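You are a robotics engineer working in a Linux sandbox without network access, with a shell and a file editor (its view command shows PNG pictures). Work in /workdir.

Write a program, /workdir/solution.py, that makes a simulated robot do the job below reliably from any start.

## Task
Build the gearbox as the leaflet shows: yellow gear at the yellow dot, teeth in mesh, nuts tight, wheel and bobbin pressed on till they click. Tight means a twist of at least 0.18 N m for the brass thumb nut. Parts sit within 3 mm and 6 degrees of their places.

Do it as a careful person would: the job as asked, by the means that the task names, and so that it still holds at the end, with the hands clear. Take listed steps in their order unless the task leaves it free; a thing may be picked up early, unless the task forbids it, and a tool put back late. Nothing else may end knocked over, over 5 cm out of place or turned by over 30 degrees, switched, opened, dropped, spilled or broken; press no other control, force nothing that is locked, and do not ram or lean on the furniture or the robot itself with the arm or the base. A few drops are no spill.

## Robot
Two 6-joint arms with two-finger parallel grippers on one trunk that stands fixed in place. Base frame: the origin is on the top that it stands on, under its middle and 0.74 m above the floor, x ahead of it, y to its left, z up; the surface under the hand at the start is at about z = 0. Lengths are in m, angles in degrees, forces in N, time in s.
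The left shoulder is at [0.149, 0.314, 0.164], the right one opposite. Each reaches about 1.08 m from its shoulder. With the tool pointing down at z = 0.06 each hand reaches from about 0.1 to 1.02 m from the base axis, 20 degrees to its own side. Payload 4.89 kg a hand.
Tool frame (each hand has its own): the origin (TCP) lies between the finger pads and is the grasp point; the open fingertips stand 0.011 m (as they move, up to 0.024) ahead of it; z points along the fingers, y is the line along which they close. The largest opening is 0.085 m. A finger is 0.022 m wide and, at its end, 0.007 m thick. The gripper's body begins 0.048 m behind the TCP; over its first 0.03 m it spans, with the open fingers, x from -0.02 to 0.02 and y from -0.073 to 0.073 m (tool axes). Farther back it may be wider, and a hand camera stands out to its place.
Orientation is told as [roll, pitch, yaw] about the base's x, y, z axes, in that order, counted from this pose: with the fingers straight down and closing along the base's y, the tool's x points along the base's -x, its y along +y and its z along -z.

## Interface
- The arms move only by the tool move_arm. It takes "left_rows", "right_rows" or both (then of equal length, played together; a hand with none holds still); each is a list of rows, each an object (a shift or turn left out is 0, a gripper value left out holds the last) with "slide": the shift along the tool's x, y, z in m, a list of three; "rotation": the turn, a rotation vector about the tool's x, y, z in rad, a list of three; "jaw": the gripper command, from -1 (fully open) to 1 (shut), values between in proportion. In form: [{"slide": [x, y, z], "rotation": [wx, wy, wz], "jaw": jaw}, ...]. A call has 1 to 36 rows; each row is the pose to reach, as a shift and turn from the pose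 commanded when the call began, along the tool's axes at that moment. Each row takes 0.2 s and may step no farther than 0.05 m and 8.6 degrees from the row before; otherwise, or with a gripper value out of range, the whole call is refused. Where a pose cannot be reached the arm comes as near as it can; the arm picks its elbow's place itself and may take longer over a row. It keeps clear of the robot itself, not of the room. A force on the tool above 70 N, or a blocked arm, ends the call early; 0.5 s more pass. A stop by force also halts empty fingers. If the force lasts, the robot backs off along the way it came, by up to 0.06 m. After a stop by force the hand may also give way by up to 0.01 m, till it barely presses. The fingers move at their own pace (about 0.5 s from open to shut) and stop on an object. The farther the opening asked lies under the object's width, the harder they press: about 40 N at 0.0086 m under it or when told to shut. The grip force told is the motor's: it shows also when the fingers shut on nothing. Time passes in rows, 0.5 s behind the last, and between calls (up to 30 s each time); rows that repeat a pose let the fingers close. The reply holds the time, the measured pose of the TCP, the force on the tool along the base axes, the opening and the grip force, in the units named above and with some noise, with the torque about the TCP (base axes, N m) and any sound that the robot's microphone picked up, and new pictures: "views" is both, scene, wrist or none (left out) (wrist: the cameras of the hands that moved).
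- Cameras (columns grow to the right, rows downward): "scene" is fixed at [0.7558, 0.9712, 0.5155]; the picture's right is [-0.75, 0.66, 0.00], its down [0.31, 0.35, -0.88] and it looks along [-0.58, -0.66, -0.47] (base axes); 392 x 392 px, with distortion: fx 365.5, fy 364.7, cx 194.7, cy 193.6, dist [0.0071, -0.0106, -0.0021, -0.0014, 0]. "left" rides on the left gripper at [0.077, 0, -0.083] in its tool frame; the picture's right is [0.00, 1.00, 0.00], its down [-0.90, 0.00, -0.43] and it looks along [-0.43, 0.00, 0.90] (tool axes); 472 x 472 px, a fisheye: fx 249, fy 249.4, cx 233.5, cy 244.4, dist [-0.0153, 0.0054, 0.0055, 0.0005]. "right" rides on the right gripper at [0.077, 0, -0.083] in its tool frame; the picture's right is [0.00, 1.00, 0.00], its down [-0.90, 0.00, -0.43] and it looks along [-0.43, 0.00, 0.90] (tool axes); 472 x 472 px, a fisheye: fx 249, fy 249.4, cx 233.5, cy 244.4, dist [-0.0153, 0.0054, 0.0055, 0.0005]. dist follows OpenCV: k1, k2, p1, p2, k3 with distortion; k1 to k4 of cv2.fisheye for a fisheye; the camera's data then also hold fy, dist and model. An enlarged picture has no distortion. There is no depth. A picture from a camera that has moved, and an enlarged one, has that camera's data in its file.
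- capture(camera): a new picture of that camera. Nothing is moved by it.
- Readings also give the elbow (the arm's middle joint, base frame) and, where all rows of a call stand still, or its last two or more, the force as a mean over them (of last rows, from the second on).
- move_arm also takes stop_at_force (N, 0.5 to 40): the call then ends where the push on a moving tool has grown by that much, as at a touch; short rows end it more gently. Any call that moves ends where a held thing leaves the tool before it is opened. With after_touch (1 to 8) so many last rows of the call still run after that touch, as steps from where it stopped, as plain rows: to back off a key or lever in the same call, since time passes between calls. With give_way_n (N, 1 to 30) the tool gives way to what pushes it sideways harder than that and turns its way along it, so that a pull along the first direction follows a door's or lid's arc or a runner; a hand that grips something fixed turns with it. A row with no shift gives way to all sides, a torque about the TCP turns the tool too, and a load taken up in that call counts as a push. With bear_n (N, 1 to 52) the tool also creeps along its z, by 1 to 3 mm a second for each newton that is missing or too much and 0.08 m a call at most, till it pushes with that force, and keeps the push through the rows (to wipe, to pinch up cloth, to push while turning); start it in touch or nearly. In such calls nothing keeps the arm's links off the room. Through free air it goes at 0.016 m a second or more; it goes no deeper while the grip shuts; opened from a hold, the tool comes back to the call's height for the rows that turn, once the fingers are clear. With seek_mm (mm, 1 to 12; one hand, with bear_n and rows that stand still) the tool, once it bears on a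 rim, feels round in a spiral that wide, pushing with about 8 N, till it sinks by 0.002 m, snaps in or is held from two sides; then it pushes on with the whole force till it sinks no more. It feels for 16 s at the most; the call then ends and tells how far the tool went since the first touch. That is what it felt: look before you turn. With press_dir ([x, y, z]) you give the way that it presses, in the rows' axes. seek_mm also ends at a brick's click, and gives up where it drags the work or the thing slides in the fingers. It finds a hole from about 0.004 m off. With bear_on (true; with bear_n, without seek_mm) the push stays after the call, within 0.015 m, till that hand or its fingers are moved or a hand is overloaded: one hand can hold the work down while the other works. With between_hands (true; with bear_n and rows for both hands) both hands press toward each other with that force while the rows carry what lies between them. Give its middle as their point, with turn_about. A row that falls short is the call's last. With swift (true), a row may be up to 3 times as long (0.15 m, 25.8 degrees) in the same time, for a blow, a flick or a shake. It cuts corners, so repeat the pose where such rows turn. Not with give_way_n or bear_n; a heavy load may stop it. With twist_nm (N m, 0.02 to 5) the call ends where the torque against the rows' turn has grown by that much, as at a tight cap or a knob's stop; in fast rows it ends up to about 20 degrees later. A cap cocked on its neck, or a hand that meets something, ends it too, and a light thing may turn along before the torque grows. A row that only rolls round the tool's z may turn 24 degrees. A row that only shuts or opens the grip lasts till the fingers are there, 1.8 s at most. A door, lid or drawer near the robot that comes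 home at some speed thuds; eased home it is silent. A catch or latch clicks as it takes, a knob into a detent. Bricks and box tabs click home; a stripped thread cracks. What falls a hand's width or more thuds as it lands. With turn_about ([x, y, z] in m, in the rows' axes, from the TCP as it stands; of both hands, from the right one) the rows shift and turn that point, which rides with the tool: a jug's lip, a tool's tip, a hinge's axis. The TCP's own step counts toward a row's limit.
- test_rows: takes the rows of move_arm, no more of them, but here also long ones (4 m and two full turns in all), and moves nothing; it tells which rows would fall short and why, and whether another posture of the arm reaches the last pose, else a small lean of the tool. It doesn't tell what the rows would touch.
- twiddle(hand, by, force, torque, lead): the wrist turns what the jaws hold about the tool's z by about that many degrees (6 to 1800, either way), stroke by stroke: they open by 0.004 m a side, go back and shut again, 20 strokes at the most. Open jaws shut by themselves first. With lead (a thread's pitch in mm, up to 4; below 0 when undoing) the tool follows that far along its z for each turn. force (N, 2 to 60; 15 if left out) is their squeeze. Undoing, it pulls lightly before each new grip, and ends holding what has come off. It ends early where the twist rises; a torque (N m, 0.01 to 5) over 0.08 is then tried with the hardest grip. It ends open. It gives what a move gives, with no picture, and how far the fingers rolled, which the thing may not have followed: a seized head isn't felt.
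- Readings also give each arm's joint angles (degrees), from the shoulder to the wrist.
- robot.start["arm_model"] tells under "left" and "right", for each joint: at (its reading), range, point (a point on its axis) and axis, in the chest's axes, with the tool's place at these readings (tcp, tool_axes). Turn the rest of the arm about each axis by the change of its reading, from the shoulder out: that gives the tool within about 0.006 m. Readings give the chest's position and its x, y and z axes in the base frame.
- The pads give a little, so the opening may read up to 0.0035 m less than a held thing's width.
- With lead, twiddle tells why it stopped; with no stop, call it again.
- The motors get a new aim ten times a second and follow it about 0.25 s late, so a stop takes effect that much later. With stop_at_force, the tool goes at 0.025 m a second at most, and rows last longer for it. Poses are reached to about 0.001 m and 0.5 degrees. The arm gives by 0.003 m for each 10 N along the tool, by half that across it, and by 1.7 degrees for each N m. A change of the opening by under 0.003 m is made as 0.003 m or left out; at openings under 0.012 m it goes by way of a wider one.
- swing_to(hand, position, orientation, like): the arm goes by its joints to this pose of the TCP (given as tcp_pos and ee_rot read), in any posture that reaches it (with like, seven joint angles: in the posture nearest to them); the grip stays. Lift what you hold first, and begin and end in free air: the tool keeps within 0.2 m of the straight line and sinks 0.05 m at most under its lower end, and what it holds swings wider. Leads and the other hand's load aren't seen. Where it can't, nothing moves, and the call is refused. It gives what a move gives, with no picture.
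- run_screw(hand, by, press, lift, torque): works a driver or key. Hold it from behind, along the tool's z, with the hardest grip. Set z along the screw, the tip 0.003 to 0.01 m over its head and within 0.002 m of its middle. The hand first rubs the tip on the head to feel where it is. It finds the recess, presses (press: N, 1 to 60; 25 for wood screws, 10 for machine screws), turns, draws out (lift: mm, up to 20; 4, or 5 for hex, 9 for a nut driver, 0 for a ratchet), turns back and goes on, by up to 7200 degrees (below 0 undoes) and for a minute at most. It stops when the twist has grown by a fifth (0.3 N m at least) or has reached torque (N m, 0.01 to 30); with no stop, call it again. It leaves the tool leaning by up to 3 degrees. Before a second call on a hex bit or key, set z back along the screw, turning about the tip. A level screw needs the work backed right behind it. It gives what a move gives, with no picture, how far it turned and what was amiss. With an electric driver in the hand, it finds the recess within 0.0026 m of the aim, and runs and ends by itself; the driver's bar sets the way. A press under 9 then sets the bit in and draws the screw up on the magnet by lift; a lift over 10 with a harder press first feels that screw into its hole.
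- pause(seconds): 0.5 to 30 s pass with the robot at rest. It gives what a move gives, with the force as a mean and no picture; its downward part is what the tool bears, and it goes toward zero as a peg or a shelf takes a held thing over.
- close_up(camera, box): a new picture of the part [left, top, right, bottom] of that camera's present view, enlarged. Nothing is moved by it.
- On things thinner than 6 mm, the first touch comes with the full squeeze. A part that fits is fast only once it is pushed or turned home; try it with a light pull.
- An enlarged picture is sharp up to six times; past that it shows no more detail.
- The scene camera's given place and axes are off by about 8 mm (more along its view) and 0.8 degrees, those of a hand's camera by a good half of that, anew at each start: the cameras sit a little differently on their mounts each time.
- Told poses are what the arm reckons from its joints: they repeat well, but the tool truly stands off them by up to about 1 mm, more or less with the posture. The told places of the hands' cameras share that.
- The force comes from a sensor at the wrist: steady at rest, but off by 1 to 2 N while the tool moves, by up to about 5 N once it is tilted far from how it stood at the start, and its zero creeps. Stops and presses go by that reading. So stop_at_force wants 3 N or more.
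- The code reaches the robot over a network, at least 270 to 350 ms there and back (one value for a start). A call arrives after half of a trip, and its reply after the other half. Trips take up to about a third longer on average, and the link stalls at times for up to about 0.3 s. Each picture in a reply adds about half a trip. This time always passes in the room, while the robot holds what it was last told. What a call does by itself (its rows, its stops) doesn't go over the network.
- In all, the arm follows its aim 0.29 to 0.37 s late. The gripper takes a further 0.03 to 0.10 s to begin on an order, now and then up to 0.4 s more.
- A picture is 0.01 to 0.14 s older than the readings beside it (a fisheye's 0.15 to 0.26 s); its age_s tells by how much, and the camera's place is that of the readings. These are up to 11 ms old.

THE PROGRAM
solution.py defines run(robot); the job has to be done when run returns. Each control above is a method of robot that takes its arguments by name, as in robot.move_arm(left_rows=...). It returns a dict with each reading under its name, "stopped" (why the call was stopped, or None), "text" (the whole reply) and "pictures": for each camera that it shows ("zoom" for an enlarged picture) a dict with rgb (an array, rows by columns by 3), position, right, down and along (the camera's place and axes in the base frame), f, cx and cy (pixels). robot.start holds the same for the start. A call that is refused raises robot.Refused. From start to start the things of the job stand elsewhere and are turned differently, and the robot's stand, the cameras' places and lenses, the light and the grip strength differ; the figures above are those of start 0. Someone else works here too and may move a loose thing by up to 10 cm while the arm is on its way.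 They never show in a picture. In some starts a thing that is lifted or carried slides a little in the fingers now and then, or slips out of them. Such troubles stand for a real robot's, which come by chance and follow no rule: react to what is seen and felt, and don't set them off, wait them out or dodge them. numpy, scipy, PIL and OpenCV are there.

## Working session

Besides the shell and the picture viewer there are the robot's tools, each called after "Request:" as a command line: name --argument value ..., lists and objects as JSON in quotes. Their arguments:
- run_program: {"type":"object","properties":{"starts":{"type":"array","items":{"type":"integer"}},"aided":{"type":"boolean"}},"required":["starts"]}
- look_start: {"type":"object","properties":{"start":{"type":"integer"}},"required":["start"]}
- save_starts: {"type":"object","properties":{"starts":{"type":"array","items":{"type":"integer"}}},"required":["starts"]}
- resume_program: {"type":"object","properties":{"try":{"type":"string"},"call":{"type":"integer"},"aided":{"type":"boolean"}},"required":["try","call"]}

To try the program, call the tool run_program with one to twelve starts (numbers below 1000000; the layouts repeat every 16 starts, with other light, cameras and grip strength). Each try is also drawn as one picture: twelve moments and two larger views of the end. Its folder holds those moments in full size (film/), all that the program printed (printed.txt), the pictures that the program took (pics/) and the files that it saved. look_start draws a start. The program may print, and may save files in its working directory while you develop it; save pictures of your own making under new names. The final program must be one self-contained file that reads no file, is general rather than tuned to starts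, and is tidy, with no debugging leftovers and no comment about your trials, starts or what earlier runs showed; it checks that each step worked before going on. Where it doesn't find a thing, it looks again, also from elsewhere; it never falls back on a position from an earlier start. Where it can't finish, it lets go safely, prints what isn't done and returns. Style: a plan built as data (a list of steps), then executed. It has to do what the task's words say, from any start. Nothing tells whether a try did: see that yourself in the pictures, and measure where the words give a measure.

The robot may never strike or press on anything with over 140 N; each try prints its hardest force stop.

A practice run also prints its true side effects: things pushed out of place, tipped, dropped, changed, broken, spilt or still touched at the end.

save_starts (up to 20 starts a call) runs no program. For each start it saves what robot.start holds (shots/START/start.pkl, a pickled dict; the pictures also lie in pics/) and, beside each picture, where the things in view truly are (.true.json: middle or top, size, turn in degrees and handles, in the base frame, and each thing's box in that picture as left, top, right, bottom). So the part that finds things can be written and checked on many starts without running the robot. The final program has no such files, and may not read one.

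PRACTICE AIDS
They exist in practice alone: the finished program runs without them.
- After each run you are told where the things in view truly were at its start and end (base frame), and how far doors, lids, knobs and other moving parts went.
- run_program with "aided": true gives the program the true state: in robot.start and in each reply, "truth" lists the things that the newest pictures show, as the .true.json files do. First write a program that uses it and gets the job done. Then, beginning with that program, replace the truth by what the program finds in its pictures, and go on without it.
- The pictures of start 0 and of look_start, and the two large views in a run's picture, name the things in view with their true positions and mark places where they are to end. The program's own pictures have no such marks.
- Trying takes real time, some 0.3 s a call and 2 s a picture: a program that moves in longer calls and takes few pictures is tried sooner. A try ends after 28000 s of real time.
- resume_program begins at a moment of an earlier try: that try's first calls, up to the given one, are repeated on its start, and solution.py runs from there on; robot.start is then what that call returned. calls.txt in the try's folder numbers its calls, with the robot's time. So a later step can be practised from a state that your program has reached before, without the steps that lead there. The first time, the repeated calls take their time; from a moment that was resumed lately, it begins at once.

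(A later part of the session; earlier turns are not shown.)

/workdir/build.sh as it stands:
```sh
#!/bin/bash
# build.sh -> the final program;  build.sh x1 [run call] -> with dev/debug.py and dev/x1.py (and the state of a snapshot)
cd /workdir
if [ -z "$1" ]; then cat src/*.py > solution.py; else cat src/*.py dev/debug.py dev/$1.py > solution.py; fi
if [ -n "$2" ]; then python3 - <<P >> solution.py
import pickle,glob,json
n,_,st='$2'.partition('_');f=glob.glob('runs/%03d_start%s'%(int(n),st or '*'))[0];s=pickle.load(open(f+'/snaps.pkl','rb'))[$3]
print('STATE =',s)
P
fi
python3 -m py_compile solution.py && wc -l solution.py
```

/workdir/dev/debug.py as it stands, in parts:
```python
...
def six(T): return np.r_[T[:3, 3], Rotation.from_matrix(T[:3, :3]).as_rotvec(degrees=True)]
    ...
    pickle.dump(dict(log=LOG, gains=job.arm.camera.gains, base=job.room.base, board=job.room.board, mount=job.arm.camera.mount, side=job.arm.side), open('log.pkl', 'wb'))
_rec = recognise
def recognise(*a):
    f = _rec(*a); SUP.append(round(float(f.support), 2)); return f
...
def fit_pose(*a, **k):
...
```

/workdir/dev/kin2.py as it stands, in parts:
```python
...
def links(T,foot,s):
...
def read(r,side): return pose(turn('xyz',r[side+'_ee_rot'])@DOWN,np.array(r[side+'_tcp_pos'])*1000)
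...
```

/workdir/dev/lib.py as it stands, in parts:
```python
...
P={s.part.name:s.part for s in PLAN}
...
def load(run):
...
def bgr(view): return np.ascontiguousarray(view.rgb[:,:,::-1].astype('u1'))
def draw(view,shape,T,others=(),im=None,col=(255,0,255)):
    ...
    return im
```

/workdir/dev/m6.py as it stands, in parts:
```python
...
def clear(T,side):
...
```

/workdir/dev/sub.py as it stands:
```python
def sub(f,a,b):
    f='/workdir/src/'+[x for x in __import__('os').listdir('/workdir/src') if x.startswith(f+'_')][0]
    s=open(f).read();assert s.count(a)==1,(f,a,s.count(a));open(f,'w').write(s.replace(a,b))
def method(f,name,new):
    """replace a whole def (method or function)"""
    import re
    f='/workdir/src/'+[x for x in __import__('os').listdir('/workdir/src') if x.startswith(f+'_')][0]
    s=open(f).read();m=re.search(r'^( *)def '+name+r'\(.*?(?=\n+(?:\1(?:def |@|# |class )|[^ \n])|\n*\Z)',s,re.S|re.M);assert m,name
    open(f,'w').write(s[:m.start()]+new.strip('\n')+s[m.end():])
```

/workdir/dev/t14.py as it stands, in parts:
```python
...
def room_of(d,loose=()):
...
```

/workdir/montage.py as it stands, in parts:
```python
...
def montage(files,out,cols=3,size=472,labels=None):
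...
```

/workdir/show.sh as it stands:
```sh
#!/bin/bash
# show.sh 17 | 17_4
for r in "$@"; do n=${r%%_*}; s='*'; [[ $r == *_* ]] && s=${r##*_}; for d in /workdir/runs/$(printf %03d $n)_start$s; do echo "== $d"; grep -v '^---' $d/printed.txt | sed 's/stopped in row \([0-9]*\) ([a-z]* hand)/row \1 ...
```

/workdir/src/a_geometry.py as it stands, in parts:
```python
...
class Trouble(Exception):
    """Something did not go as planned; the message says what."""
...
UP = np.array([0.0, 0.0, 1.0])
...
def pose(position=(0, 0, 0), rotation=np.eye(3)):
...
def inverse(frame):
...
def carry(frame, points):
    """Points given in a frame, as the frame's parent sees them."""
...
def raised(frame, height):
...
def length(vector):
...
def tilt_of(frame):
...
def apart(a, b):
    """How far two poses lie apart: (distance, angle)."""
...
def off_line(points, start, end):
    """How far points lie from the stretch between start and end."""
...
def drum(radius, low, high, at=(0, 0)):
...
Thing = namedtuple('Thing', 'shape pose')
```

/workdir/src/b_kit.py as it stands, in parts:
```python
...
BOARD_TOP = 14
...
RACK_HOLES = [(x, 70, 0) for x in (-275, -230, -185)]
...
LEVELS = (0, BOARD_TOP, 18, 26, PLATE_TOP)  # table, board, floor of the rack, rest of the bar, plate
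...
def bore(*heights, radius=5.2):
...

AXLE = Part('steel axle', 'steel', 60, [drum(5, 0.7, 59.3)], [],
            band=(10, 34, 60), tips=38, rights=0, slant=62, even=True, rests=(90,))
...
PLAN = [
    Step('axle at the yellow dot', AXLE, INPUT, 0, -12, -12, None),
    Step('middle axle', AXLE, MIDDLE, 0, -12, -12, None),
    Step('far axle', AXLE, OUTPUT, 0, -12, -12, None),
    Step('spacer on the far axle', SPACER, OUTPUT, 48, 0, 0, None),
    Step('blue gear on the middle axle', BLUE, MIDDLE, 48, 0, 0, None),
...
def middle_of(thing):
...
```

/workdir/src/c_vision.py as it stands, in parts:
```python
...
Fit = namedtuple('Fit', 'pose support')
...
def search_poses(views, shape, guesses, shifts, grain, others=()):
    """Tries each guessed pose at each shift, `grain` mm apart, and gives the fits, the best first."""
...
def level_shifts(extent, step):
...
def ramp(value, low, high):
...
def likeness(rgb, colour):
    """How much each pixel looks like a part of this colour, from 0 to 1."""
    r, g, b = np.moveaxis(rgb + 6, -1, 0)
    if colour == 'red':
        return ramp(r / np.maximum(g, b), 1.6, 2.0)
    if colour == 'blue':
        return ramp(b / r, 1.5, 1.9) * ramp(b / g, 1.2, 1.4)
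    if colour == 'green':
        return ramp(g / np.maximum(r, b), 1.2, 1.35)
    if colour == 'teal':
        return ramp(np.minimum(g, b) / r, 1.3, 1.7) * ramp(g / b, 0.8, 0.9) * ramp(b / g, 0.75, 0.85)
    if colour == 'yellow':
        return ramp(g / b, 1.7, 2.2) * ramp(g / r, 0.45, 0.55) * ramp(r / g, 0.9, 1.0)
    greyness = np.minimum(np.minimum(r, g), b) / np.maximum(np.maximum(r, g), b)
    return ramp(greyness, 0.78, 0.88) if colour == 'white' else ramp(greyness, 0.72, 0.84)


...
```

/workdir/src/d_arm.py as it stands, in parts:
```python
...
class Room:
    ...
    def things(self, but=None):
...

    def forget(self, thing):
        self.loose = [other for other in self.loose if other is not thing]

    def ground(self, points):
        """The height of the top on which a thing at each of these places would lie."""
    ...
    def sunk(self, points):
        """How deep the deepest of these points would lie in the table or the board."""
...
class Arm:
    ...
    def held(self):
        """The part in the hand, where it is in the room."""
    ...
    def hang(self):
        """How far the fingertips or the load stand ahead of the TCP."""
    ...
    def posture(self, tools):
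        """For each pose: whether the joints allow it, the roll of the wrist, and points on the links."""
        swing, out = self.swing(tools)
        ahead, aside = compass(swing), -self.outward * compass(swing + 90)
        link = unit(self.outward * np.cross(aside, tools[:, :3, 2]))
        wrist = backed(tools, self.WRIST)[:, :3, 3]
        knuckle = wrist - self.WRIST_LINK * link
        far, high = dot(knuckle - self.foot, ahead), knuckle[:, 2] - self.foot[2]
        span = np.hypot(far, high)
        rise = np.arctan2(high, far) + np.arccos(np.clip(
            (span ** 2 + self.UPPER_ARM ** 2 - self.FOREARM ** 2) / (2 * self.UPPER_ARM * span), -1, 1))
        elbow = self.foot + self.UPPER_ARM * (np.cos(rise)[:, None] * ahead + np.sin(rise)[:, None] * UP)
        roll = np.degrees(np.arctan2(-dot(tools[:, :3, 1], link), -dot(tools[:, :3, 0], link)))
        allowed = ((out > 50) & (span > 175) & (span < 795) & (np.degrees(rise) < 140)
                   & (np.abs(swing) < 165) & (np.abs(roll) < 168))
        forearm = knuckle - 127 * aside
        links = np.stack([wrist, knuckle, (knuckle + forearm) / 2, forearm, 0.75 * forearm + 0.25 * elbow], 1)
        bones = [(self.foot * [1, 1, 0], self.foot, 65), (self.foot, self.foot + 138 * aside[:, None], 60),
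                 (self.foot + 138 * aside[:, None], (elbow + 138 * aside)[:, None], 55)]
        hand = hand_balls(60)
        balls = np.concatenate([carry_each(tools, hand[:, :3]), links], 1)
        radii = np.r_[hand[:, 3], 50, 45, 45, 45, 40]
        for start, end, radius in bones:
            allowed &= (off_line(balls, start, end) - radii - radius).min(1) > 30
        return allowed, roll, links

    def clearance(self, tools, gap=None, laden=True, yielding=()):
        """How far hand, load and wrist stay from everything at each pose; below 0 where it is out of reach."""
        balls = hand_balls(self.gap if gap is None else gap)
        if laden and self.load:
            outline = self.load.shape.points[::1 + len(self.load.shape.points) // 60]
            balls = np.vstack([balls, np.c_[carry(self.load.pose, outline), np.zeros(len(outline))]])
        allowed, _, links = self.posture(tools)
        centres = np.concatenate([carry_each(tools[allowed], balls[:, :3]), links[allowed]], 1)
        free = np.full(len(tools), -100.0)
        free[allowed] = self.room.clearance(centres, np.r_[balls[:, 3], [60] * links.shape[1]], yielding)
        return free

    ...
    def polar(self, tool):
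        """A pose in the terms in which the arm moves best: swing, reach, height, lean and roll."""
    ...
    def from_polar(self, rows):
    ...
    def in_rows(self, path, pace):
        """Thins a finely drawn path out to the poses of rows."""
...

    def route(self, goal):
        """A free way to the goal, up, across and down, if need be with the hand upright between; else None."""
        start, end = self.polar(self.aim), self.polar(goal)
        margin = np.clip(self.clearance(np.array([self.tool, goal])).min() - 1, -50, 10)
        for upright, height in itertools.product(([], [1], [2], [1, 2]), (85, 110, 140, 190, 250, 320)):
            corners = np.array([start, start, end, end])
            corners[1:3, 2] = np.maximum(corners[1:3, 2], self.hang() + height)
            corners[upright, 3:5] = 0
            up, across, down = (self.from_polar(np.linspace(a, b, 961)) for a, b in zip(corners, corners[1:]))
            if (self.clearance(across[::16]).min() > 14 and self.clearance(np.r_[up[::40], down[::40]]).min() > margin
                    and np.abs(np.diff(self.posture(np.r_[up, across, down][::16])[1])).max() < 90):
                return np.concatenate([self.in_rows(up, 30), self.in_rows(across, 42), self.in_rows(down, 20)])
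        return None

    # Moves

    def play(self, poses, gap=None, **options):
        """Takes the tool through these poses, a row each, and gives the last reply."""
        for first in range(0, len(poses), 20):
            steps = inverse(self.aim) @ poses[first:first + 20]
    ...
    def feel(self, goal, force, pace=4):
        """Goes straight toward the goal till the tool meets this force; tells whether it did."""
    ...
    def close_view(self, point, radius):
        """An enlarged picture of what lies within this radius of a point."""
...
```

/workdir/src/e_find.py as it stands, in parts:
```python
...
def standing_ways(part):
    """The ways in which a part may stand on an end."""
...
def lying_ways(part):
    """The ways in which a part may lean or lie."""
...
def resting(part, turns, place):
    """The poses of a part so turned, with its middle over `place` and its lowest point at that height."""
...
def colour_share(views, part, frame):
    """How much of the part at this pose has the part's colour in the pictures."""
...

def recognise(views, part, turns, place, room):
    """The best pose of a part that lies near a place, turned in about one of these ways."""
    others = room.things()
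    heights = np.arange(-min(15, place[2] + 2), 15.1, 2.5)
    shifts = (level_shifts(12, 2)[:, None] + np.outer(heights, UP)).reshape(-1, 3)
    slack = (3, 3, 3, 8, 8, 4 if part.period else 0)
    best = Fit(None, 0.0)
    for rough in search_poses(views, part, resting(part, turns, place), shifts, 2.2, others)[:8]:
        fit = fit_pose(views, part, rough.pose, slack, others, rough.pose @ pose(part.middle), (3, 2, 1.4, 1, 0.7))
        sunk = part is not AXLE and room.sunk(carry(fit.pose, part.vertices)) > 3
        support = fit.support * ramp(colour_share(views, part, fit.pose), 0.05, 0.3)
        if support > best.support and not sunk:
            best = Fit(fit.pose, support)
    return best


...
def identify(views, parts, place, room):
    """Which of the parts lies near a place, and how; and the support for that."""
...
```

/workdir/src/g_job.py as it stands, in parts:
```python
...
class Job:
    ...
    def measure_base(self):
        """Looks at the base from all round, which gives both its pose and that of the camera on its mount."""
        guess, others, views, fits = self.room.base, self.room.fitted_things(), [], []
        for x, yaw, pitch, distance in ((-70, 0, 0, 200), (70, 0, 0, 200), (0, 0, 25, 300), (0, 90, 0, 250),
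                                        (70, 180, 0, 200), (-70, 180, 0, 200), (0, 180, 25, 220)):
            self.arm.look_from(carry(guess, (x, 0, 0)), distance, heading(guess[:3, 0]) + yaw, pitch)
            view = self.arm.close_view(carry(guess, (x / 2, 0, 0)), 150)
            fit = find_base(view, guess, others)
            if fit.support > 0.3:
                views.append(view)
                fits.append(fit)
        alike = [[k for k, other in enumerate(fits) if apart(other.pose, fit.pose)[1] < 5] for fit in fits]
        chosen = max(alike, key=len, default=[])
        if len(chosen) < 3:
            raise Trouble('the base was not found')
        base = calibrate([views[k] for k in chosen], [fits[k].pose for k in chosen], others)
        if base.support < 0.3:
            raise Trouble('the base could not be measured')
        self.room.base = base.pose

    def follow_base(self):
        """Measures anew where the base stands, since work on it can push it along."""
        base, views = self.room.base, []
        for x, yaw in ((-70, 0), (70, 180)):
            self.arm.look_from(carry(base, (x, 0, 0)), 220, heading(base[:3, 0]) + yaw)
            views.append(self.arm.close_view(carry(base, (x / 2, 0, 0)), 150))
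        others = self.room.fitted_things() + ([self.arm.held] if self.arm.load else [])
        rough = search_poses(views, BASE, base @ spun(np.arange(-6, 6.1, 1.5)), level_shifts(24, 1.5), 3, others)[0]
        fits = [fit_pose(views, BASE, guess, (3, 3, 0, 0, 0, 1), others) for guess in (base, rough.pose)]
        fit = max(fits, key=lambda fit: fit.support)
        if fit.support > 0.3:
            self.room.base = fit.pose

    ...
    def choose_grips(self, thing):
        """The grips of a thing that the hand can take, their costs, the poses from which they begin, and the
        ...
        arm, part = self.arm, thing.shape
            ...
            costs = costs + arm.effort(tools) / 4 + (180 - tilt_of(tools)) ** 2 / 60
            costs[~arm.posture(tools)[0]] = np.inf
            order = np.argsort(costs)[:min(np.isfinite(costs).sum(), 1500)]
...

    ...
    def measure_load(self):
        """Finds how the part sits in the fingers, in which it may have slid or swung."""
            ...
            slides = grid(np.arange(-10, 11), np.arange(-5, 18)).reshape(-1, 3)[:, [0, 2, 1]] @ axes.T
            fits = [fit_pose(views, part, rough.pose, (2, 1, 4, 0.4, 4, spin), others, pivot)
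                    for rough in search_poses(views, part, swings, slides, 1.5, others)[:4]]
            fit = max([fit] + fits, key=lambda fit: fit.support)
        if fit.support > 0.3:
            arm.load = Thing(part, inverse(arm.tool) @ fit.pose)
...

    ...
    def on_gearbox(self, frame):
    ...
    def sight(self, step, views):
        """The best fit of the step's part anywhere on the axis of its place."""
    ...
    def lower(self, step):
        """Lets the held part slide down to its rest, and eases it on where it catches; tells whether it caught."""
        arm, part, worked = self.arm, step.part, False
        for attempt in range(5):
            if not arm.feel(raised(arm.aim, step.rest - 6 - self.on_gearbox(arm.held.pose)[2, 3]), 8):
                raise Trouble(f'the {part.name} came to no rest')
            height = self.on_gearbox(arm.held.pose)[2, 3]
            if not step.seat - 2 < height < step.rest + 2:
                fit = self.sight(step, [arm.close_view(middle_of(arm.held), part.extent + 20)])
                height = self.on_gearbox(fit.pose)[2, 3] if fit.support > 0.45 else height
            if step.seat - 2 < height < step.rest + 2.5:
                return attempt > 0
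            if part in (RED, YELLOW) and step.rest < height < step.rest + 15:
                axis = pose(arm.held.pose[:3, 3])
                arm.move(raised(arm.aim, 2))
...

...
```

View /workdir/pics/a.png

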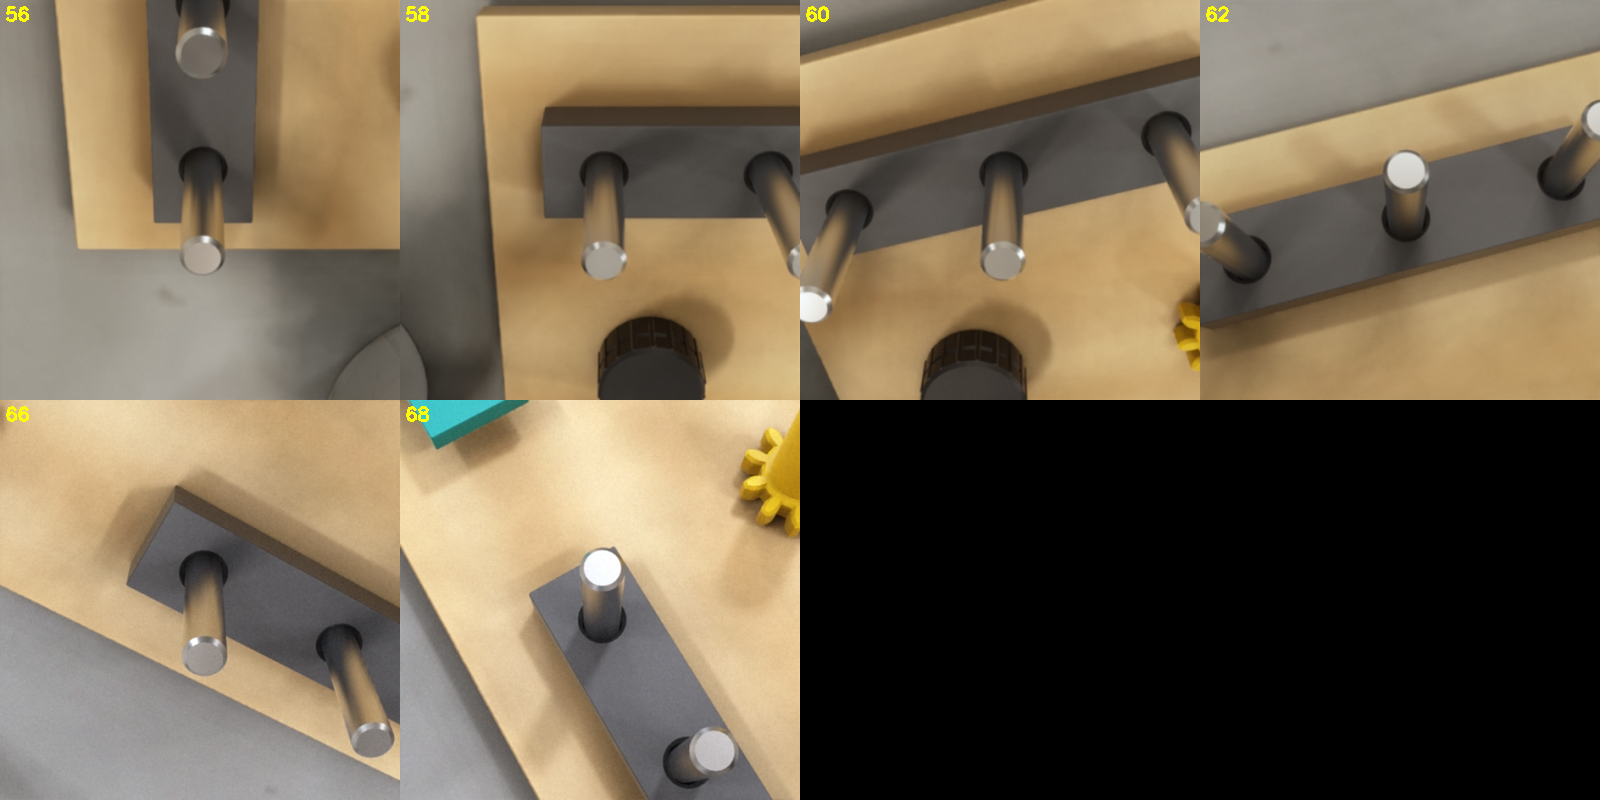

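```bash
cd /workdir; cat > dev/t22.py <<'E'
# re-identify logged inspections:  t22.py NAMEPART [runs]
exec(open('dev/t14.py').read().split("if __name__")[0])
def groups(d):
    g=[]
    for e in d['log']:
        if isinstance(e['tag'],tuple) and e['tag'][0]=='inspect':
            if g and g[-1][0]['tag'] is e['tag'] or g and np.allclose(g[-1][0]['tag'][1],e['tag'][1]) and e['n']-g[-1][-1]['n']<5:g[-1].append(e)
            else:g.append([e])
    return g
RUNS='17_13 17_2 17_4 18_18 18_20 18_24 19_19 19_25 19_26 19_30 19_36 19_45'.split()
if __name__=='__main__':
  for run in sys.argv[2:] or RUNS:
    d=load(run);out=[];seen=[]
    for g in groups(d):
        t=g[0]['tag']
        if len(g)<2 or not any(sys.argv[1] in n for n in t[2]):continue
        room=room_of(d,g[0]['loose']);room.fitted={PLAN[i]:p for i,p in g[0]['fitted'].items()}
        if sum(length(p-t[1][:2])<30 for p in seen)>1:continue
        seen.append(t[1][:2]);place=np.array([*t[1][:2],room.ground(t[1])])
        th,s=identify([e['view'] for e in g[:2]],[P[n] for n in t[2]],place,room)
        out.append(f"{g[1]['n']}:"+(f"{th.shape.name.split()[-1]} z{middle_of(th)[2]:.1f} t{tilt_of(th.pose):.0f} {s:.2f}" if s>0.38 else f'-{s:.2f}'))
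    print(run,' | '.join(out),flush=True)
E
cat > /tmp/e.py <<'E'
exec(open('/workdir/dev/sub.py').read())
sub('b',"[drum(5, 0.7, 59.3)], [],","[drum(5, 1, 59)], bore(0, 60, radius=4),")
sub('c',"""        return ramp(g / b, 1.7, 2.2) * ramp(g / r, 0.45, 0.55) * ramp(r / g, 0.9, 1.0)""",
"""        glare = ramp(g, 220, 240) * ramp(g / b, 1.1, 1.25)
        return np.maximum(ramp(g / b, 1.7, 2.2), glare) * ramp(g / r, 0.45, 0.55) * ramp(r / g, 0.9, 1.0)""")
E
python3 /tmp/e.py; time python3 dev/t22.py axle
```

```text
17_13 58:axle z48.2 t0 0.69 | 62:axle z48.2 t0 0.68 | 66:axle z48.2 t0 0.68
17_2 58:axle z47.8 t0 0.73 | 62:axle z47.8 t0 0.80 | 66:axle z47.8 t0 0.69
17_4 58:axle z48.3 t0 0.46 | 62:axle z48.3 t0 0.56 | 66:axle z48.3 t0 0.65 | 70:-0.25 | 74:-0.28 | 78:-0.25 | 82:-0.17 | 86:-0.19 | 122:axle z48.3 t0 0.69
18_18 58:axle z47.8 t0 0.70 | 62:axle z47.8 t0 0.65 | 66:axle z47.8 t0 0.70
18_20 58:axle z48.4 t0 0.79 | 62:axle z48.4 t0 0.76 | 66:axle z48.4 t0 0.68
18_24 66:axle z47.8 t0 0.69 | 70:axle z47.8 t0 0.61 | 74:axle z47.8 t0 0.65
19_19 57:axle z48.1 t0 0.73 | 64:axle z48.1 t0 0.64 | 68:axle z48.1 t0 0.73 | 89:axle z44.1 t0 0.45 | 110:axle z48.1 t0 0.67 | 142:axle z30.1 t0 0.71
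19_25 58:axle z47.8 t0 0.53 | 62:axle z47.8 t0 0.81 | 66:axle z47.8 t0 0.83
19_26 58:axle z47.8 t0 0.71 | 62:axle z47.8 t0 0.62 | 66:axle z47.8 t0 0.68
19_30 58:axle z47.9 t0 0.66 | 62:axle z49.6 t19 0.42 | 66:axle z50.8 t90 0.38 | 72:-0.18 | 76:-0.19 | 81:-0.23 | 85:-0.08 | 112:axle z49.1 t15 0.41 | 116:axle z47.9 t0 0.53 | 151:axle z55.6 t13 0.70
19_36 59:axle z48.1 t0 0.72 | 63:axle z48.1 t0 0.62 | 67:axle z48.1 t0 0.72
19_45 59:axle z47.8 t0 0.71 | 63:axle z47.8 t0 0.63 | 67:axle z47.8 t0 0.54 | 89:axle z47.8 t0 0.65
real	0m39.192s
user	0m37.336s
sys	0m1.463s
```

```bash
cd /workdir; cat > dev/t23.py <<'E'
exec(open('dev/t22.py').read().split("if __name__=='__main__':\n  for run")[0])
for run in RUNS:
    d=load(run);out=[]
    for g in groups(d):
        t=g[0]['tag']
        if len(g)<2 or 'steel axle' not in t[2]:continue
        room=room_of(d,g[0]['loose']);H=carry(room.board,RACK_HOLES);k=length((H-t[1])[:,:2]).argmin()
        if length((H-t[1])[k,:2])>5:continue
        V=[e['view'] for e in g[:2]]
        for T in (pose(H[k]+18*UP),):
            f=fit_pose(V,AXLE,T,(1,1,0,1,1,0),room.things())
            out.append(f"{g[1]['n']}: {f.support:.2f} c{colour_share(V,AXLE,f.pose):.2f} d{apart(f.pose,T)[0]:.1f} t{tilt_of(f.pose):.1f}")
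    print(run,' | '.join(out),flush=True)
E
python3 dev/t23.py
```

```text
17_13 58: 0.67 c0.69 d0.3 t0.3 | 62: 0.66 c0.72 d0.4 t0.3 | 66: 0.68 c0.72 d0.3 t0.3
17_2 58: 0.73 c0.83 d0.4 t0.2 | 62: 0.77 c0.81 d0.5 t0.1 | 66: 0.69 c0.71 d0.3 t0.5
17_4 58: 0.56 c0.69 d0.4 t0.7 | 62: 0.56 c0.70 d0.5 t0.6 | 66: 0.66 c0.62 d0.4 t0.7 | 122: 0.68 c0.64 d0.6 t0.1
18_18 58: 0.70 c0.74 d0.5 t0.5 | 62: 0.66 c0.75 d0.1 t0.9 | 66: 0.64 c0.66 d0.1 t0.6
18_20 58: 0.74 c0.75 d0.7 t0.6 | 62: 0.75 c0.78 d0.4 t0.7 | 66: 0.66 c0.70 d0.8 t0.9
18_24 66: 0.68 c0.82 d0.8 t0.6 | 70: 0.59 c0.79 d0.9 t0.8 | 74: 0.62 c0.72 d0.1 t0.2
19_19 57: 0.69 c0.81 d0.3 t0.1 | 64: 0.65 c0.78 d0.5 t0.5 | 68: 0.71 c0.76 d0.3 t0.4 | 89: 0.63 c0.76 d0.6 t0.6 | 110: 0.66 c0.73 d0.6 t0.8
19_25 58: 0.69 c0.72 d0.4 t0.6 | 62: 0.79 c0.79 d0.4 t0.2 | 66: 0.82 c0.76 d0.4 t0.1
19_26 58: 0.71 c0.80 d0.3 t0.2 | 62: 0.63 c0.79 d0.8 t0.8 | 66: 0.68 c0.73 d0.3 t0.6
19_30 58: 0.61 c0.65 d0.9 t0.4 | 62: 0.59 c0.63 d0.6 t0.3 | 66: 0.55 c0.68 d1.0 t1.0 | 112: 0.69 c0.67 d0.5 t0.3 | 116: 0.49 c0.74 d1.9 t1.1
19_36 59: 0.70 c0.80 d0.6 t0.8 | 63: 0.58 c0.81 d0.4 t0.7 | 67: 0.71 c0.69 d0.5 t0.7
19_45 59: 0.71 c0.83 d0.3 t0.4 | 63: 0.63 c0.84 d0.5 t0.7 | 67: 0.63 c0.77 d0.4 t0.6 | 89: 0.64 c0.71 d0.5 t0.9
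```

```bash
cd /workdir; cp -r src /tmp/src_before; python3 dev/t22.py "" > /tmp/before.txt; cat > /tmp/e.py <<'E'
exec(open('/workdir/dev/sub.py').read())
s=open('/workdir/src/e_find.py').read()
i=s.index('def recognise(')
s=s[:i]+'''def best_of(fits, views, part, room):
    """Of the fits that could be true, the one that edges and colour support best."""
    fits = [Fit(fit.pose, fit.support * ramp(colour_share(views, part, fit.pose), 0.05, 0.3)) for fit in fits
            if room.sunk(carry(fit.pose, part.vertices)) < 2]
    return max(fits, key=lambda fit: fit.support, default=Fit(None, 0.0))


def find_standing(views, part, place, room):
    """The best pose of a part that stands on an end on one of the level tops near a place."""
    others = room.things()
    levels = [level for level in room.board[2, 3] + np.array(LEVELS) if abs(level - place[2]) < 17] or [place[2]]
    guesses = np.concatenate([resting(part, standing_ways(part), np.r_[place[:2], level]) for level in levels])
    fits = [fit_pose(views, part, rough.pose, (3, 3, 0, 0, 0, 4 if part.period else 0), others)
            for rough in search_poses(views, part, guesses, level_shifts(12, 1.5), 2, others)[:8]]
    return best_of(fits, views, part, room)


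def find_anyhow(views, part, place, room):
    """The best pose of a part that stands, leans or lies in any way near a place."""
    others = room.things()
    heights = np.arange(-min(15, place[2] + 2), 15.1, 2.5)
    shifts = (level_shifts(12, 2)[:, None] + np.outer(heights, UP)).reshape(-1, 3)
    guesses = resting(part, np.r_[standing_ways(part), lying_ways(part)], place)
    fits = [fit_pose(views, part, rough.pose, (3, 3, 3, 8, 8, 4 if part.period else 0), others,
                     rough.pose @ pose(part.middle), (3, 2, 1.4, 1, 0.7))
            for rough in search_poses(views, part, guesses, shifts, 2.2, others)[:10]]
    return best_of(fits, views, part, room)


def identify(views, parts, place, room):
    """Which of the parts lies near a place, and how; and the support for that. Standing is the likelier way."""
    found, best = None, 0.0
    for find, odds in ((find_standing, 1), (find_anyhow, 1.15)):
        for part in parts:
            fit = find(views, part, place, room)
            if fit.support > odds * best:
                found, best = Thing(part, fit.pose), fit.support
        if best > 0.6:
            break
    return found, best
'''
open('/workdir/src/e_find.py','w').write(s)
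E
python3 /tmp/e.py; time python3 dev/t22.py "" > /tmp/after.txt; python3 - <<'E'
import re
for a,b in zip(open('/tmp/before.txt'),open('/tmp/after.txt')):
    run=a.split()[0];A=a.strip()[len(run):].split('|');B=b.strip()[len(run):].split('|')
    for x,y in zip(A,B):
        p=x.split();q=y.split()
        if len(p)!=len(q) or len(p)>1 and (p[0]!=q[0] or abs(float(p[1][1:])-float(q[1][1:]))>0.8 or p[2]!=q[2] or float(q[3])<float(p[3])-0.06 or float(q[3])<0.55): print(run,x,'->',y)
E
```

```text
Still running in the background as job /tmp/bash_jobs.1000/cab66cb9d816 (pid 5010).
```

```bash
cd /workdir; J=/tmp/bash_jobs.1000/cab66cb9d816; cat $J/rc; cat $J/stdout $J/stderr; wc -l /tmp/before.txt /tmp/after.txt; grep -n "^def " src/e_find.py
```

```text
0
17_13  37:gear z27.2 t0 0.68  ->  37:gear z26.9 t0 0.62 
17_13  66:axle z48.2 t0 0.68  ->  66:axle z47.6 t0 0.61 
17_2  41:bobbin z28.8 t0 0.74  ->  41:bobbin z28.9 t0 0.67 
17_2  50:nut z12.4 t63 0.62  ->  50:nut z12.4 t60 0.67 
17_2  70:wheel z22.8 t0 0.39  ->  70:-0.37 
17_4  41:bobbin z29.3 t0 0.74  ->  41:bobbin z29.4 t0 0.66 
17_4  58:axle z48.3 t0 0.46  ->  58:axle z47.7 t0 0.52 
17_4  62:axle z48.3 t0 0.56  ->  62:axle z47.7 t0 0.50 
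17_4  66:axle z48.3 t0 0.65  ->  66:axle z47.7 t0 0.58 
18_18  29:bar z29.8 t0 0.76  ->  29:bar z30.2 t0 0.67 
18_18  37:gear z26.8 t0 0.65  ->  37:gear z27.4 t1 0.65 
18_18  58:axle z47.8 t0 0.70  ->  58:axle z47.2 t0 0.63 
18_18  62:axle z47.8 t0 0.65  ->  62:axle z47.2 t0 0.58 
18_18  66:axle z47.8 t0 0.70  ->  66:axle z48.6 t1 0.70 
18_20  29:bar z30.4 t0 0.80  ->  29:bar z30.8 t0 0.68 
18_20  37:gear z27.4 t0 0.67  ->  37:gear z28.2 t1 0.67 
18_20  66:axle z48.4 t0 0.68  ->  66:axle z47.8 t0 0.61 
18_20  70:wheel z23.4 t0 0.77  ->  70:wheel z23.5 t0 0.65 
18_20  80:spacer z5.3 t1 0.90  ->  80:spacer z6.5 t0 0.71 
18_24  29:bar z29.8 t0 0.76  ->  29:bar z30.2 t0 0.66 
18_24  33:gear z37.3 t0 0.66  ->  33:gear z38.3 t0 0.66 
18_24  50:nut z21.8 t0 0.40  ->  50:nut z21.7 t0 0.41 
18_24  58:nut z21.8 t0 0.73  ->  58:nut z21.7 t0 0.65 
18_24  66:axle z47.8 t0 0.69  ->  66:axle z47.7 t1 0.69 
18_24  70:axle z47.8 t0 0.61  ->  70:axle z48.2 t1 0.61 
18_24  101:nut z21.8 t0 0.76  ->  101:nut z21.7 t0 0.69 
19_19  29:bar z30.1 t0 0.77  ->  29:bar z30.5 t0 0.67 
19_19  37:gear z27.1 t0 0.66  ->  37:gear z26.8 t0 0.59 
19_19  41:bobbin z29.1 t0 0.77  ->  41:bobbin z29.2 t0 0.69 
19_19  57:axle z48.1 t0 0.73  ->  57:axle z47.5 t0 0.62 
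19_19  68:axle z48.1 t0 0.73  ->  68:axle z47.5 t0 0.60 
19_19  89:axle z44.1 t0 0.45  ->  89:axle z47.5 t0 0.59 
19_19  110:axle z48.1 t0 0.67  ->  110:axle z47.5 t0 0.58 
19_25  62:axle z47.8 t0 0.81  ->  62:axle z47.2 t0 0.70 
19_25  66:axle z47.8 t0 0.83  ->  66:axle z47.2 t0 0.73 
19_26  29:bar z29.8 t0 0.78  ->  29:bar z30.2 t0 0.69 
19_26  46:gear z43.3 t0 0.68  ->  46:gear z43.2 t0 0.62 
19_26  50:nut z7.8 t180 0.75  ->  50:nut z7.5 t180 0.67 
19_26  58:axle z47.8 t0 0.71  ->  58:axle z47.2 t0 0.61 
19_26  66:axle z47.8 t0 0.68  ->  66:axle z47.2 t0 0.60 
19_26  79:spacer z20.8 t1 0.86  ->  79:spacer z19.9 t0 0.75 
19_26  260:nut z7.8 t0 0.82 ->  260:nut z7.7 t0 0.73
19_30  29:bar z30.9 t2 0.68  ->  29:bar z30.3 t0 0.61 
19_30  37:gear z26.9 t0 0.67  ->  37:gear z27.8 t1 0.67 
19_30  62:axle z49.6 t19 0.42  ->  62:axle z47.3 t0 0.49 
19_30  66:axle z50.8 t90 0.38  ->  66:axle z47.3 t0 0.48 
19_30  112:axle z49.1 t15 0.41  ->  112:axle z47.3 t0 0.59 
19_30  116:axle z47.9 t0 0.53  ->  116:axle z47.3 t0 0.52 
19_30  151:axle z55.6 t13 0.70  ->  151:axle z55.8 t15 0.69 
19_30  231:gear z26.9 t0 0.62  ->  231:gear z28.2 t1 0.62 
19_30  315:bar z29.9 t0 0.82  ->  315:bar z30.3 t0 0.70 
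19_30  425:nut z11.0 t174 0.62  ->  425:nut z7.6 t180 0.56 
19_36  59:axle z48.1 t0 0.72  ->  59:axle z47.5 t0 0.61 
19_36  63:axle z48.1 t0 0.62  ->  63:axle z48.5 t2 0.62 
19_36  76:spacer z9.5 t89 0.71  ->  76:spacer z9.5 t91 0.71 
19_45  30:bar z29.8 t0 0.74  ->  30:bar z29.2 t1 0.74 
19_45  38:gear z26.8 t0 0.62  ->  38:gear z27.6 t1 0.62 
19_45  51:nut z7.8 t180 0.70  ->  51:nut z7.5 t180 0.63 
19_45  89:axle z47.8 t0 0.65  ->  89:axle z47.2 t0 0.57 
19_45  142:spacer z8.6 t89 0.74  ->  142:spacer z8.6 t91 0.74 

real	12m35.122s
user	12m29.521s
sys	0m2.336s
  12 /tmp/before.txt
  12 /tmp/after.txt
  24 total
4:def find_base(view, guess, others):
64:def spins_of(part, pace):
69:def standing_ways(part):
74:def lying_ways(part):
83:def resting(part, turns, place):
89:def colour_share(views, part, frame):
95:def best_of(fits, views, part, room):
102:def find_standing(views, part, place, room):
112:def find_anyhow(views, part, place, room):
124:def identify(views, parts, place, room):
```

```bash
cd /workdir; cat > /tmp/e.py <<'E'
exec(open('/workdir/dev/sub.py').read())
sub('e',"(3, 3, 0, 0, 0, 4 if part.period else 0), others)","(3, 3, 0.5, 0, 0, 4 if part.period else 0), others)")
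E
python3 /tmp/e.py; cat > dev/cmp.py <<'E'
import re
for a in open('/tmp/before.txt'):
  for b in open('/tmp/after.txt'):
    if a.split()[0]!=b.split()[0]:continue
    run=a.split()[0];A=a.strip()[len(run):].split('|');B=b.strip()[len(run):].split('|')
    for x,y in zip(A,B):
        p=x.split();q=y.split()
        if len(p)!=len(q) or len(p)>1 and (p[0]!=q[0] or abs(float(p[1][1:])-float(q[1][1:]))>1.0 or p[2]!=q[2] or float(q[3])<float(p[3])-0.06 or float(q[3])<0.55): print(run,x,'->',y)
E
(python3 dev/t22.py "" 17_2 17_4 18_24 19_19 > /tmp/a1.txt & python3 dev/t22.py "" 19_30 19_26 19_45 18_20 > /tmp/a2.txt; wait); cat /tmp/a1.txt /tmp/a2.txt > /tmp/after.txt; python3 dev/cmp.py; grep -o "| 54:[^|]*" /tmp/a2.txt
```

```text
Still running in the background as job /tmp/bash_jobs.1000/079b98be8708 (pid 5162).
```

```bash
cd /workdir; cat > /tmp/e2.py <<'E'
exec(open('/workdir/dev/sub.py').read())
sub('d','''"""For each pose: whether the joints allow it, the roll of the wrist, and points on the links."""''',
'''"""For each pose: how much the joints have to spare, the roll of the wrist, and points on the links."""''')
sub('d','''        allowed = ((out > 50) & (span > 175) & (span < 795) & (np.degrees(rise) < 140)
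                   & (np.abs(swing) < 165) & (np.abs(roll) < 168))
''','''        spare = [out - 50, span - 162, 795 - span, 140 - np.degrees(rise), 165 - np.abs(swing), 168 - np.abs(roll)]
''')
sub('d','''        for start, end, radius in bones:
            allowed &= (off_line(balls, start, end) - radii - radius).min(1) > 30
        return allowed, roll, links

    def clearance(self, tools, gap=None, laden=True, yielding=()):''',
'''        spare += [(off_line(balls, start, end) - radii - radius).min(1) - 30 for start, end, radius in bones]
        return np.min(spare, 0), roll, links

    def clearance(self, tools, gap=None, laden=True, yielding=(), strain=0):''')
sub('d','''        allowed, _, links = self.posture(tools)
''','''        spare, _, links = self.posture(tools)
        allowed = spare > -strain
''')
method('d','route','''
    def route(self, goal):
        """A free way to the goal, up, across and down, if need be with the hand upright between; else None."""
        def free(tools):
            return self.clearance(tools, strain=strain).min()

        start, end = self.polar(self.aim), self.polar(goal)
        strain = 3 - min(self.posture(self.aim[None])[0][0], 0)
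        margin = np.clip(free(np.array([self.aim, goal])) - 1, -50, 10)
        for upright, height in itertools.product(([], [1], [2], [1, 2]), (85, 110, 140, 190, 250, 320)):
            corners = np.array([start, start, end, end])
            corners[1:3, 2] = np.maximum(corners[1:3, 2], self.hang() + height)
            corners[upright, 3:5] = 0
            up, across, down = (self.from_polar(np.linspace(a, b, 961)) for a, b in zip(corners, corners[1:]))
            if (free(across[::16]) > 14 and free(np.r_[up[::40], down[::40]]) > margin
                    and np.abs(np.diff(self.posture(np.r_[up, across, down][::16])[1])).max() < 90):
                return np.concatenate([self.in_rows(up, 30), self.in_rows(across, 42), self.in_rows(down, 20)])
        return None
''')
sub('g','costs[~arm.posture(tools)[0]] = np.inf','costs[arm.posture(tools)[0] < 0] = np.inf')
sub('d','''    def forget(self, thing):
''','''    def shift_board(self, shift):
        """Notes that the board has moved, and with it all that it bears."""
        def borne(thing):
            return self.ground(middle_of(thing)) > self.board[2, 3] + BOARD_TOP / 2

        self.loose = [Thing(thing.shape, shift @ thing.pose) if borne(thing) else thing for thing in self.loose]
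        self.board, self.base = shift @ self.board, shift @ self.base

    def forget(self, thing):
''')
sub('g','''        if fit.support > 0.3:
            self.room.base = fit.pose
''','''        if fit.support > 0.3:
            self.room.shift_board(fit.pose @ inverse(base))
''')
sub('g','''since work on it can push it along."""''','''since work on it can push the board along."""''')
sub('g','''            fits = [fit_pose(views, part, rough.pose, (2, 1, 4, 0.4, 4, spin), others, pivot)
                    for rough in search_poses(views, part, swings, slides, 1.5, others)[:4]]
            fit = max([fit] + fits, key=lambda fit: fit.support)
''','''            for guesses, swing, odds in (([held], 1, 1.15), (swings, 4, 1.25)):
                other = max((fit_pose(views, part, rough.pose, (2, 1, 4, 0.4, swing, spin), others, pivot)
                             for rough in search_poses(views, part, guesses, slides, 1.5, others)[:4]),
                            key=lambda fit: fit.support)
                fit = other if other.support > odds * fit.support else fit
''')
sub('g','''        arm, part, worked = self.arm, step.part, False
        for attempt in range(5):
            if not arm.feel(raised(arm.aim, step.rest - 6 - self.on_gearbox(arm.held.pose)[2, 3]), 8):
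                raise Trouble(f'the {part.name} came to no rest')
            height = self.on_gearbox(arm.held.pose)[2, 3]
            if not step.seat - 2 < height < step.rest + 2:
                fit = self.sight(step, [arm.close_view(middle_of(arm.held), part.extent + 20)])
                height = self.on_gearbox(fit.pose)[2, 3] if fit.support > 0.45 else height
            if step.seat - 2 < height < step.rest + 2.5:
                return attempt > 0
''','''        arm, part, worked = self.arm, step.part, False
        lowest, highest = step.seat - 4.5, step.rest + min(4.5, 0.4 * (step.mouth - step.rest))
        for attempt in range(5):
            if not arm.feel(raised(arm.aim, step.rest - 8 - self.on_gearbox(arm.held.pose)[2, 3]), 8):
                raise Trouble(f'the {part.name} came to no rest')
            height = self.on_gearbox(arm.held.pose)[2, 3]
            if not lowest < height < highest:
                fit = self.sight(step, [arm.close_view(middle_of(arm.held), part.extent + 20)])
                height = self.on_gearbox(fit.pose)[2, 3] if fit.support > 0.5 else height
            if lowest < height < highest:
                return attempt > 0
''')
sub('g',"alike = [[k for k, other in enumerate(fits) if apart(other.pose, fit.pose)[1] < 5] for fit in fits]",
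"""alike = [[k for k, other in enumerate(fits) if np.all(np.less(apart(other.pose, fit.pose), (22, 5)))]
                 for fit in fits]""")
E
python3 /tmp/e2.py; cat > /tmp/e3.py <<'E'
s=open('/workdir/dev/debug.py').read()
s=s.replace('''_rec = recognise
def recognise(*a):''','''_rec = best_of
def best_of(*a):''')
open('/workdir/dev/debug.py','w').write(s)
E
python3 /tmp/e3.py; ./build.sh x0; python3 dev/fake.py | cut -c1-150 | tail -12
```

```text
1746 solution.py
[318.3  17.7 153.1] [-15.3 508.  183.1  -0.4   0.2  60.3] 114 5.0
left 18 4.5863189697265625
[-31.1  -0.9 141.9] [   9.   223.2  171.9    0.     0.  -144. ] 38 4.6
[ 31.2  -1.  221.7] [ -27.   208.3  251.7    0.4   -0.1 -108. ] 44 4.7
[  0.9  -0.9 145.2] [ -4.8 266.5 175.2   0.1   0.2 -40.2] 59 4.7
[ 31.1   0.9 141.9] [ -2.5 204.9 171.9   0.    0.   47.5] 74 4.7
[-32.    0.9 111.7] [ 20.3 287.  141.7  -0.2   0.4  24.7] 80 4.8
[-319.    16.5  151.7] [ 17.  512.8 181.7   0.4   0.2 -62. ] 95 4.8
[-159.    16.5  151.7] [  5.9 404.9 181.7   0.3   0.3 -50.9] 101 4.9
[  1.   16.5 151.7] [-12.6 340.7 181.7   0.2   0.4 -32.4] 107 4.9
[161.   16.5 151.7] [-37.9 345.5 181.7   0.1   0.4  -7.1] 113 4.9
[321.   16.5 151.7] [-62.1 417.  181.7  -0.1   0.4  17.1] 119 5.0
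```

```bash
cd /workdir; J=/tmp/bash_jobs.1000/079b98be8708; cat $J/stdout $J/stderr
```

```text
17_2  29:bar z29.0 t1 0.75  ->  29:bar z29.1 t0 0.73 
17_2  50:nut z12.4 t63 0.62  ->  50:nut z12.4 t60 0.67 
17_2  70:wheel z22.8 t0 0.39  ->  70:wheel z22.3 t0 0.39 
17_4  29:bar z28.8 t1 0.69  ->  29:bar z29.1 t0 0.67 
18_24  37:gear z28.1 t1 0.62  ->  37:gear z28.5 t0 0.60 
18_24  50:nut z21.8 t0 0.40  ->  50:nut z21.7 t0 0.41 
18_24  70:axle z47.8 t0 0.61  ->  70:axle z48.0 t0 0.54 
19_19  89:axle z44.1 t0 0.45  ->  89:axle z48.6 t0 0.69 
19_26  79:spacer z20.8 t1 0.86  ->  79:spacer z20.7 t0 0.86 
19_30  29:bar z30.9 t2 0.68  ->  29:bar z30.7 t0 0.65 
19_30  62:axle z49.6 t19 0.42  ->  62:axle z48.6 t0 0.66 
19_30  66:axle z50.8 t90 0.38  ->  66:axle z48.9 t0 0.66 
19_30  112:axle z49.1 t15 0.41  ->  112:axle z48.2 t0 0.71 
19_30  116:axle z47.9 t0 0.53  ->  116:axle z47.9 t0 0.50 
19_30  151:axle z55.6 t13 0.70  ->  151:axle z55.8 t15 0.69 
19_30  425:nut z11.0 t174 0.62  ->  425:nut z8.5 t180 0.63 
19_45  89:axle z47.8 t0 0.65  ->  89:axle z47.6 t0 0.58 
19_45  142:spacer z8.6 t89 0.74  ->  142:spacer z8.6 t91 0.74 
| 54:nut z8.2 t180 0.62 
| 54:nut z21.6 t0 0.72 
bash: line 151:  5169 Killed                     python3 dev/t22.py "" 19_30 19_26 19_45 18_20 > /tmp/a2.txt
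```

```bash
cd /workdir; cat > dev/t24.py <<'E'
# re-run measure_load on logged views
exec(open('dev/t14.py').read().split("if __name__")[0])
import types
_f=fit_pose;F=[]
def fit_pose(*a,**k):
    f=_f(*a,**k);F.append(round(f.support,2));return f
for run in sys.argv[2:]:
    d=load(run)
    for e in d['log']:
        if e['tag']=='load' and e['load'] and sys.argv[1] in e['load'][0]:
            job=Job.__new__(Job);job.room=room_of(d,e['loose']);job.room.fitted={PLAN[i]:p for i,p in e['fitted'].items()}
            part=P[e['load'][0]];b=e['load'][1]
            arm=job.arm=types.SimpleNamespace(tool=e['tool'],load=Thing(part,b),held=Thing(part,e['tool']@b),close_view=lambda *a:e['view'])
            F.clear();job.measure_load();L=arm.load.pose
            if len(F)>1 or F[0]<0.55 or apart(L,b)[0]>1.2:print(run,e['n'],part.name,'slant',round(180-tilt_of(b)),L[:3,3]-b[:3,3],six(L@inverse(b))[3:],F,flush=True)
            e['view'].slope_maps={}
    del d
E
time python3 dev/t24.py "" 18_18 18_20 18_24 19_19 19_25 19_26 19_30 19_36 19_45 | cut -c1-170 | awk '{k=$1" "$3$4$5; if(c[k]++<4)print}'
```

```text
18_24 109 steel axle slant 0 [-0.11  0.31  0.01] [0.11 0.6  0.  ] [0.51]
18_24 122 steel axle slant 0 [-0.16  0.57 -0.09] [-0.21  0.4   0.  ] [0.5, 0.56, 0.57, 0.56, 0.61, 0.53]
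18_24 213 teal bridge bar slant 0 [ 0.62 -0.7   0.15] [-0.06  0.49  0.21] [0.5, 0.57, 0.57, 0.37, 0.39, 0.32]
19_19 120 steel axle slant 0 [-1.26 -0.29  3.64] [-0.23  5.5  -0.  ] [0.5, 0.55, 0.62, 0.61, 0.62, 0.63]
19_19 256 brass thumb nut slant 10 [-3.44  0.51  6.29] [-0.15  2.24  0.  ] [0.4, 0.68, 0.75, 0.74, 0.72, 0.72]
19_25 87 steel axle slant 0 [-0.25 -0.82 -0.12] [ 0.33  0.29 -0.  ] [0.41, 0.4, 0.47, 0.35, 0.35, 0.42]
19_25 112 steel axle slant 0 [-0.02  0.48 -0.04] [-0.08  0.31 -0.  ] [0.5]
19_25 125 steel axle slant 0 [ 1.95 -0.85  0.19] [ 0.83 -1.1   0.  ] [0.45, 0.4, 0.43, 0.42, 0.45, 0.36]
19_25 152 blue double gear slant 0 [ 0.01  0.05 -0.37] [-0.11 -0.86  0.  ] [0.52]
19_25 204 teal bridge bar slant 0 [-0.29  0.18  0.26] [-0.09 -0.15  0.05] [0.52]
19_30 124 steel axle slant 0 [-2.26 -0.67 -0.1 ] [-0.08  0.17 -0.  ] [0.47, 0.45, 0.51, 0.52, 0.46, 0.47]
19_36 109 steel axle slant 0 [ 0.18 -0.16  0.03] [ 0.11  0.34 -0.  ] [0.53]
19_36 361 black hand wheel slant 0 [-0.94  0.84  0.35] [-0.11 -0.11  0.  ] [0.65]
real	0m30.859s
user	0m29.369s
sys	0m1.648s
```

```bash
cd /workdir; cat > dev/t25.py <<'E'
exec(open('dev/lib.py').read())
ims=[];lab=[]
for run,ns in (('19_25',(87,125)),('18_24',(122,))):
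    d=load(run)
    for e in d['log']:
        if e['n'] in ns:
            ims.insert(len(ims)//2,bgr(e['view']));lab.insert(len(lab)//2,e['n']);ims.append(draw(e['view'],AXLE,e['tool']@e['load'][1]));lab.append(e['n'])
montage(ims,'pics/a.png',3,472,lab)
E
rm -f pics/a.png; python3 dev/t25.py; ./show.sh 19_25 | sed -n 17,45p | cut -c1-170
```

```text
axle at the yellow dot (snap 79, t 181)
 [85] picked steel axle slant 0 tool 0 middle [ 0.1 0.7 32. ] gap 9.9
 [87] in hand: tool 0 lean 10 shift [ 7.2 -0.4 0.8] turn [0.8 9.7 0.1] [0.46, 0.51, 0.4, 0.42, 0.35]
 [90] sight [-0. 0. 14.5] spin 0 support 0.24
 [91] move_arm {'bear_n': 13} {'stopped': None} gap 9.9 tool [-49.4 0.2 61.4]
 [93] move_arm {'bear_n': 9, 'seek_mm': 2.5} {'stopped': 'row 6: it sank and bears again, or is held from two sides'} gap 9.9 tool [-49.6 0.9 49.3]
 [94] lowered [ 0.1 0. -1.9]
 [102] base moved [-0.5 0.5 -0. ] [0.48, 0.48]
 [104] sight [0. 0.1 0.9] spin 0 support 0.53
middle axle (snap 104, t 239)
 [110] picked steel axle slant 0 tool 0 middle [ 0.2 -0.3 32.6] gap 9.9
 [112] in hand: tool 0 lean 0 shift [-0.2 0.5 0. ] turn [-0.5 -0.1 0. ] [0.57]
 [114] lowered [-0.2 0. -0. ]
 [117] sight [0. 0. 0.4] spin -0 support 0.71
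far axle (snap 117, t 263)
 [123] picked steel axle slant 0 tool 0 middle [-0.7 1. 32.3] gap 9.6
 [125] in hand: tool 0 lean 8 shift [ 0.9 -0.6 12.9] turn [0.4 7.4 0. ] [0.48, 0.53, 0.45, 0.48, 0.44]
 [128] sight [-0.1 -0.1 -1.3] spin -0 support 0.57
 [128] lowered [-0.7 -0.1 -3.9]
 [131] sight [ 0. -0.1 0. ] spin -0 support 0.71
spacer on the far axle (snap 131, t 288)
 [137] picked white spacer slant 25 tool 25 middle [ 6.6 0.2 21.3] gap 17.5
 [139] in hand: tool 25 lean 1 shift [-0.4 0. 0.1] turn [ 0.1 -0.4 0. ] [0.69]
 [141] lowered [-0.4 0.2 0.1]
 [144] sight [ 0. 0. -0.3] spin -0 support 0.90
blue gear on the middle axle (snap 144, t 314)
 [150] picked blue double gear slant 0 tool 0 middle [-0.4 0.2 22.5] gap 33.7
 [152] in hand: tool 0 lean 1 shift [ 0. 0.1 -0.4] turn [-0.1 -0.9 0. ] [0.52]
 [154] lowered [-0.3 -0.2 0.4]
```

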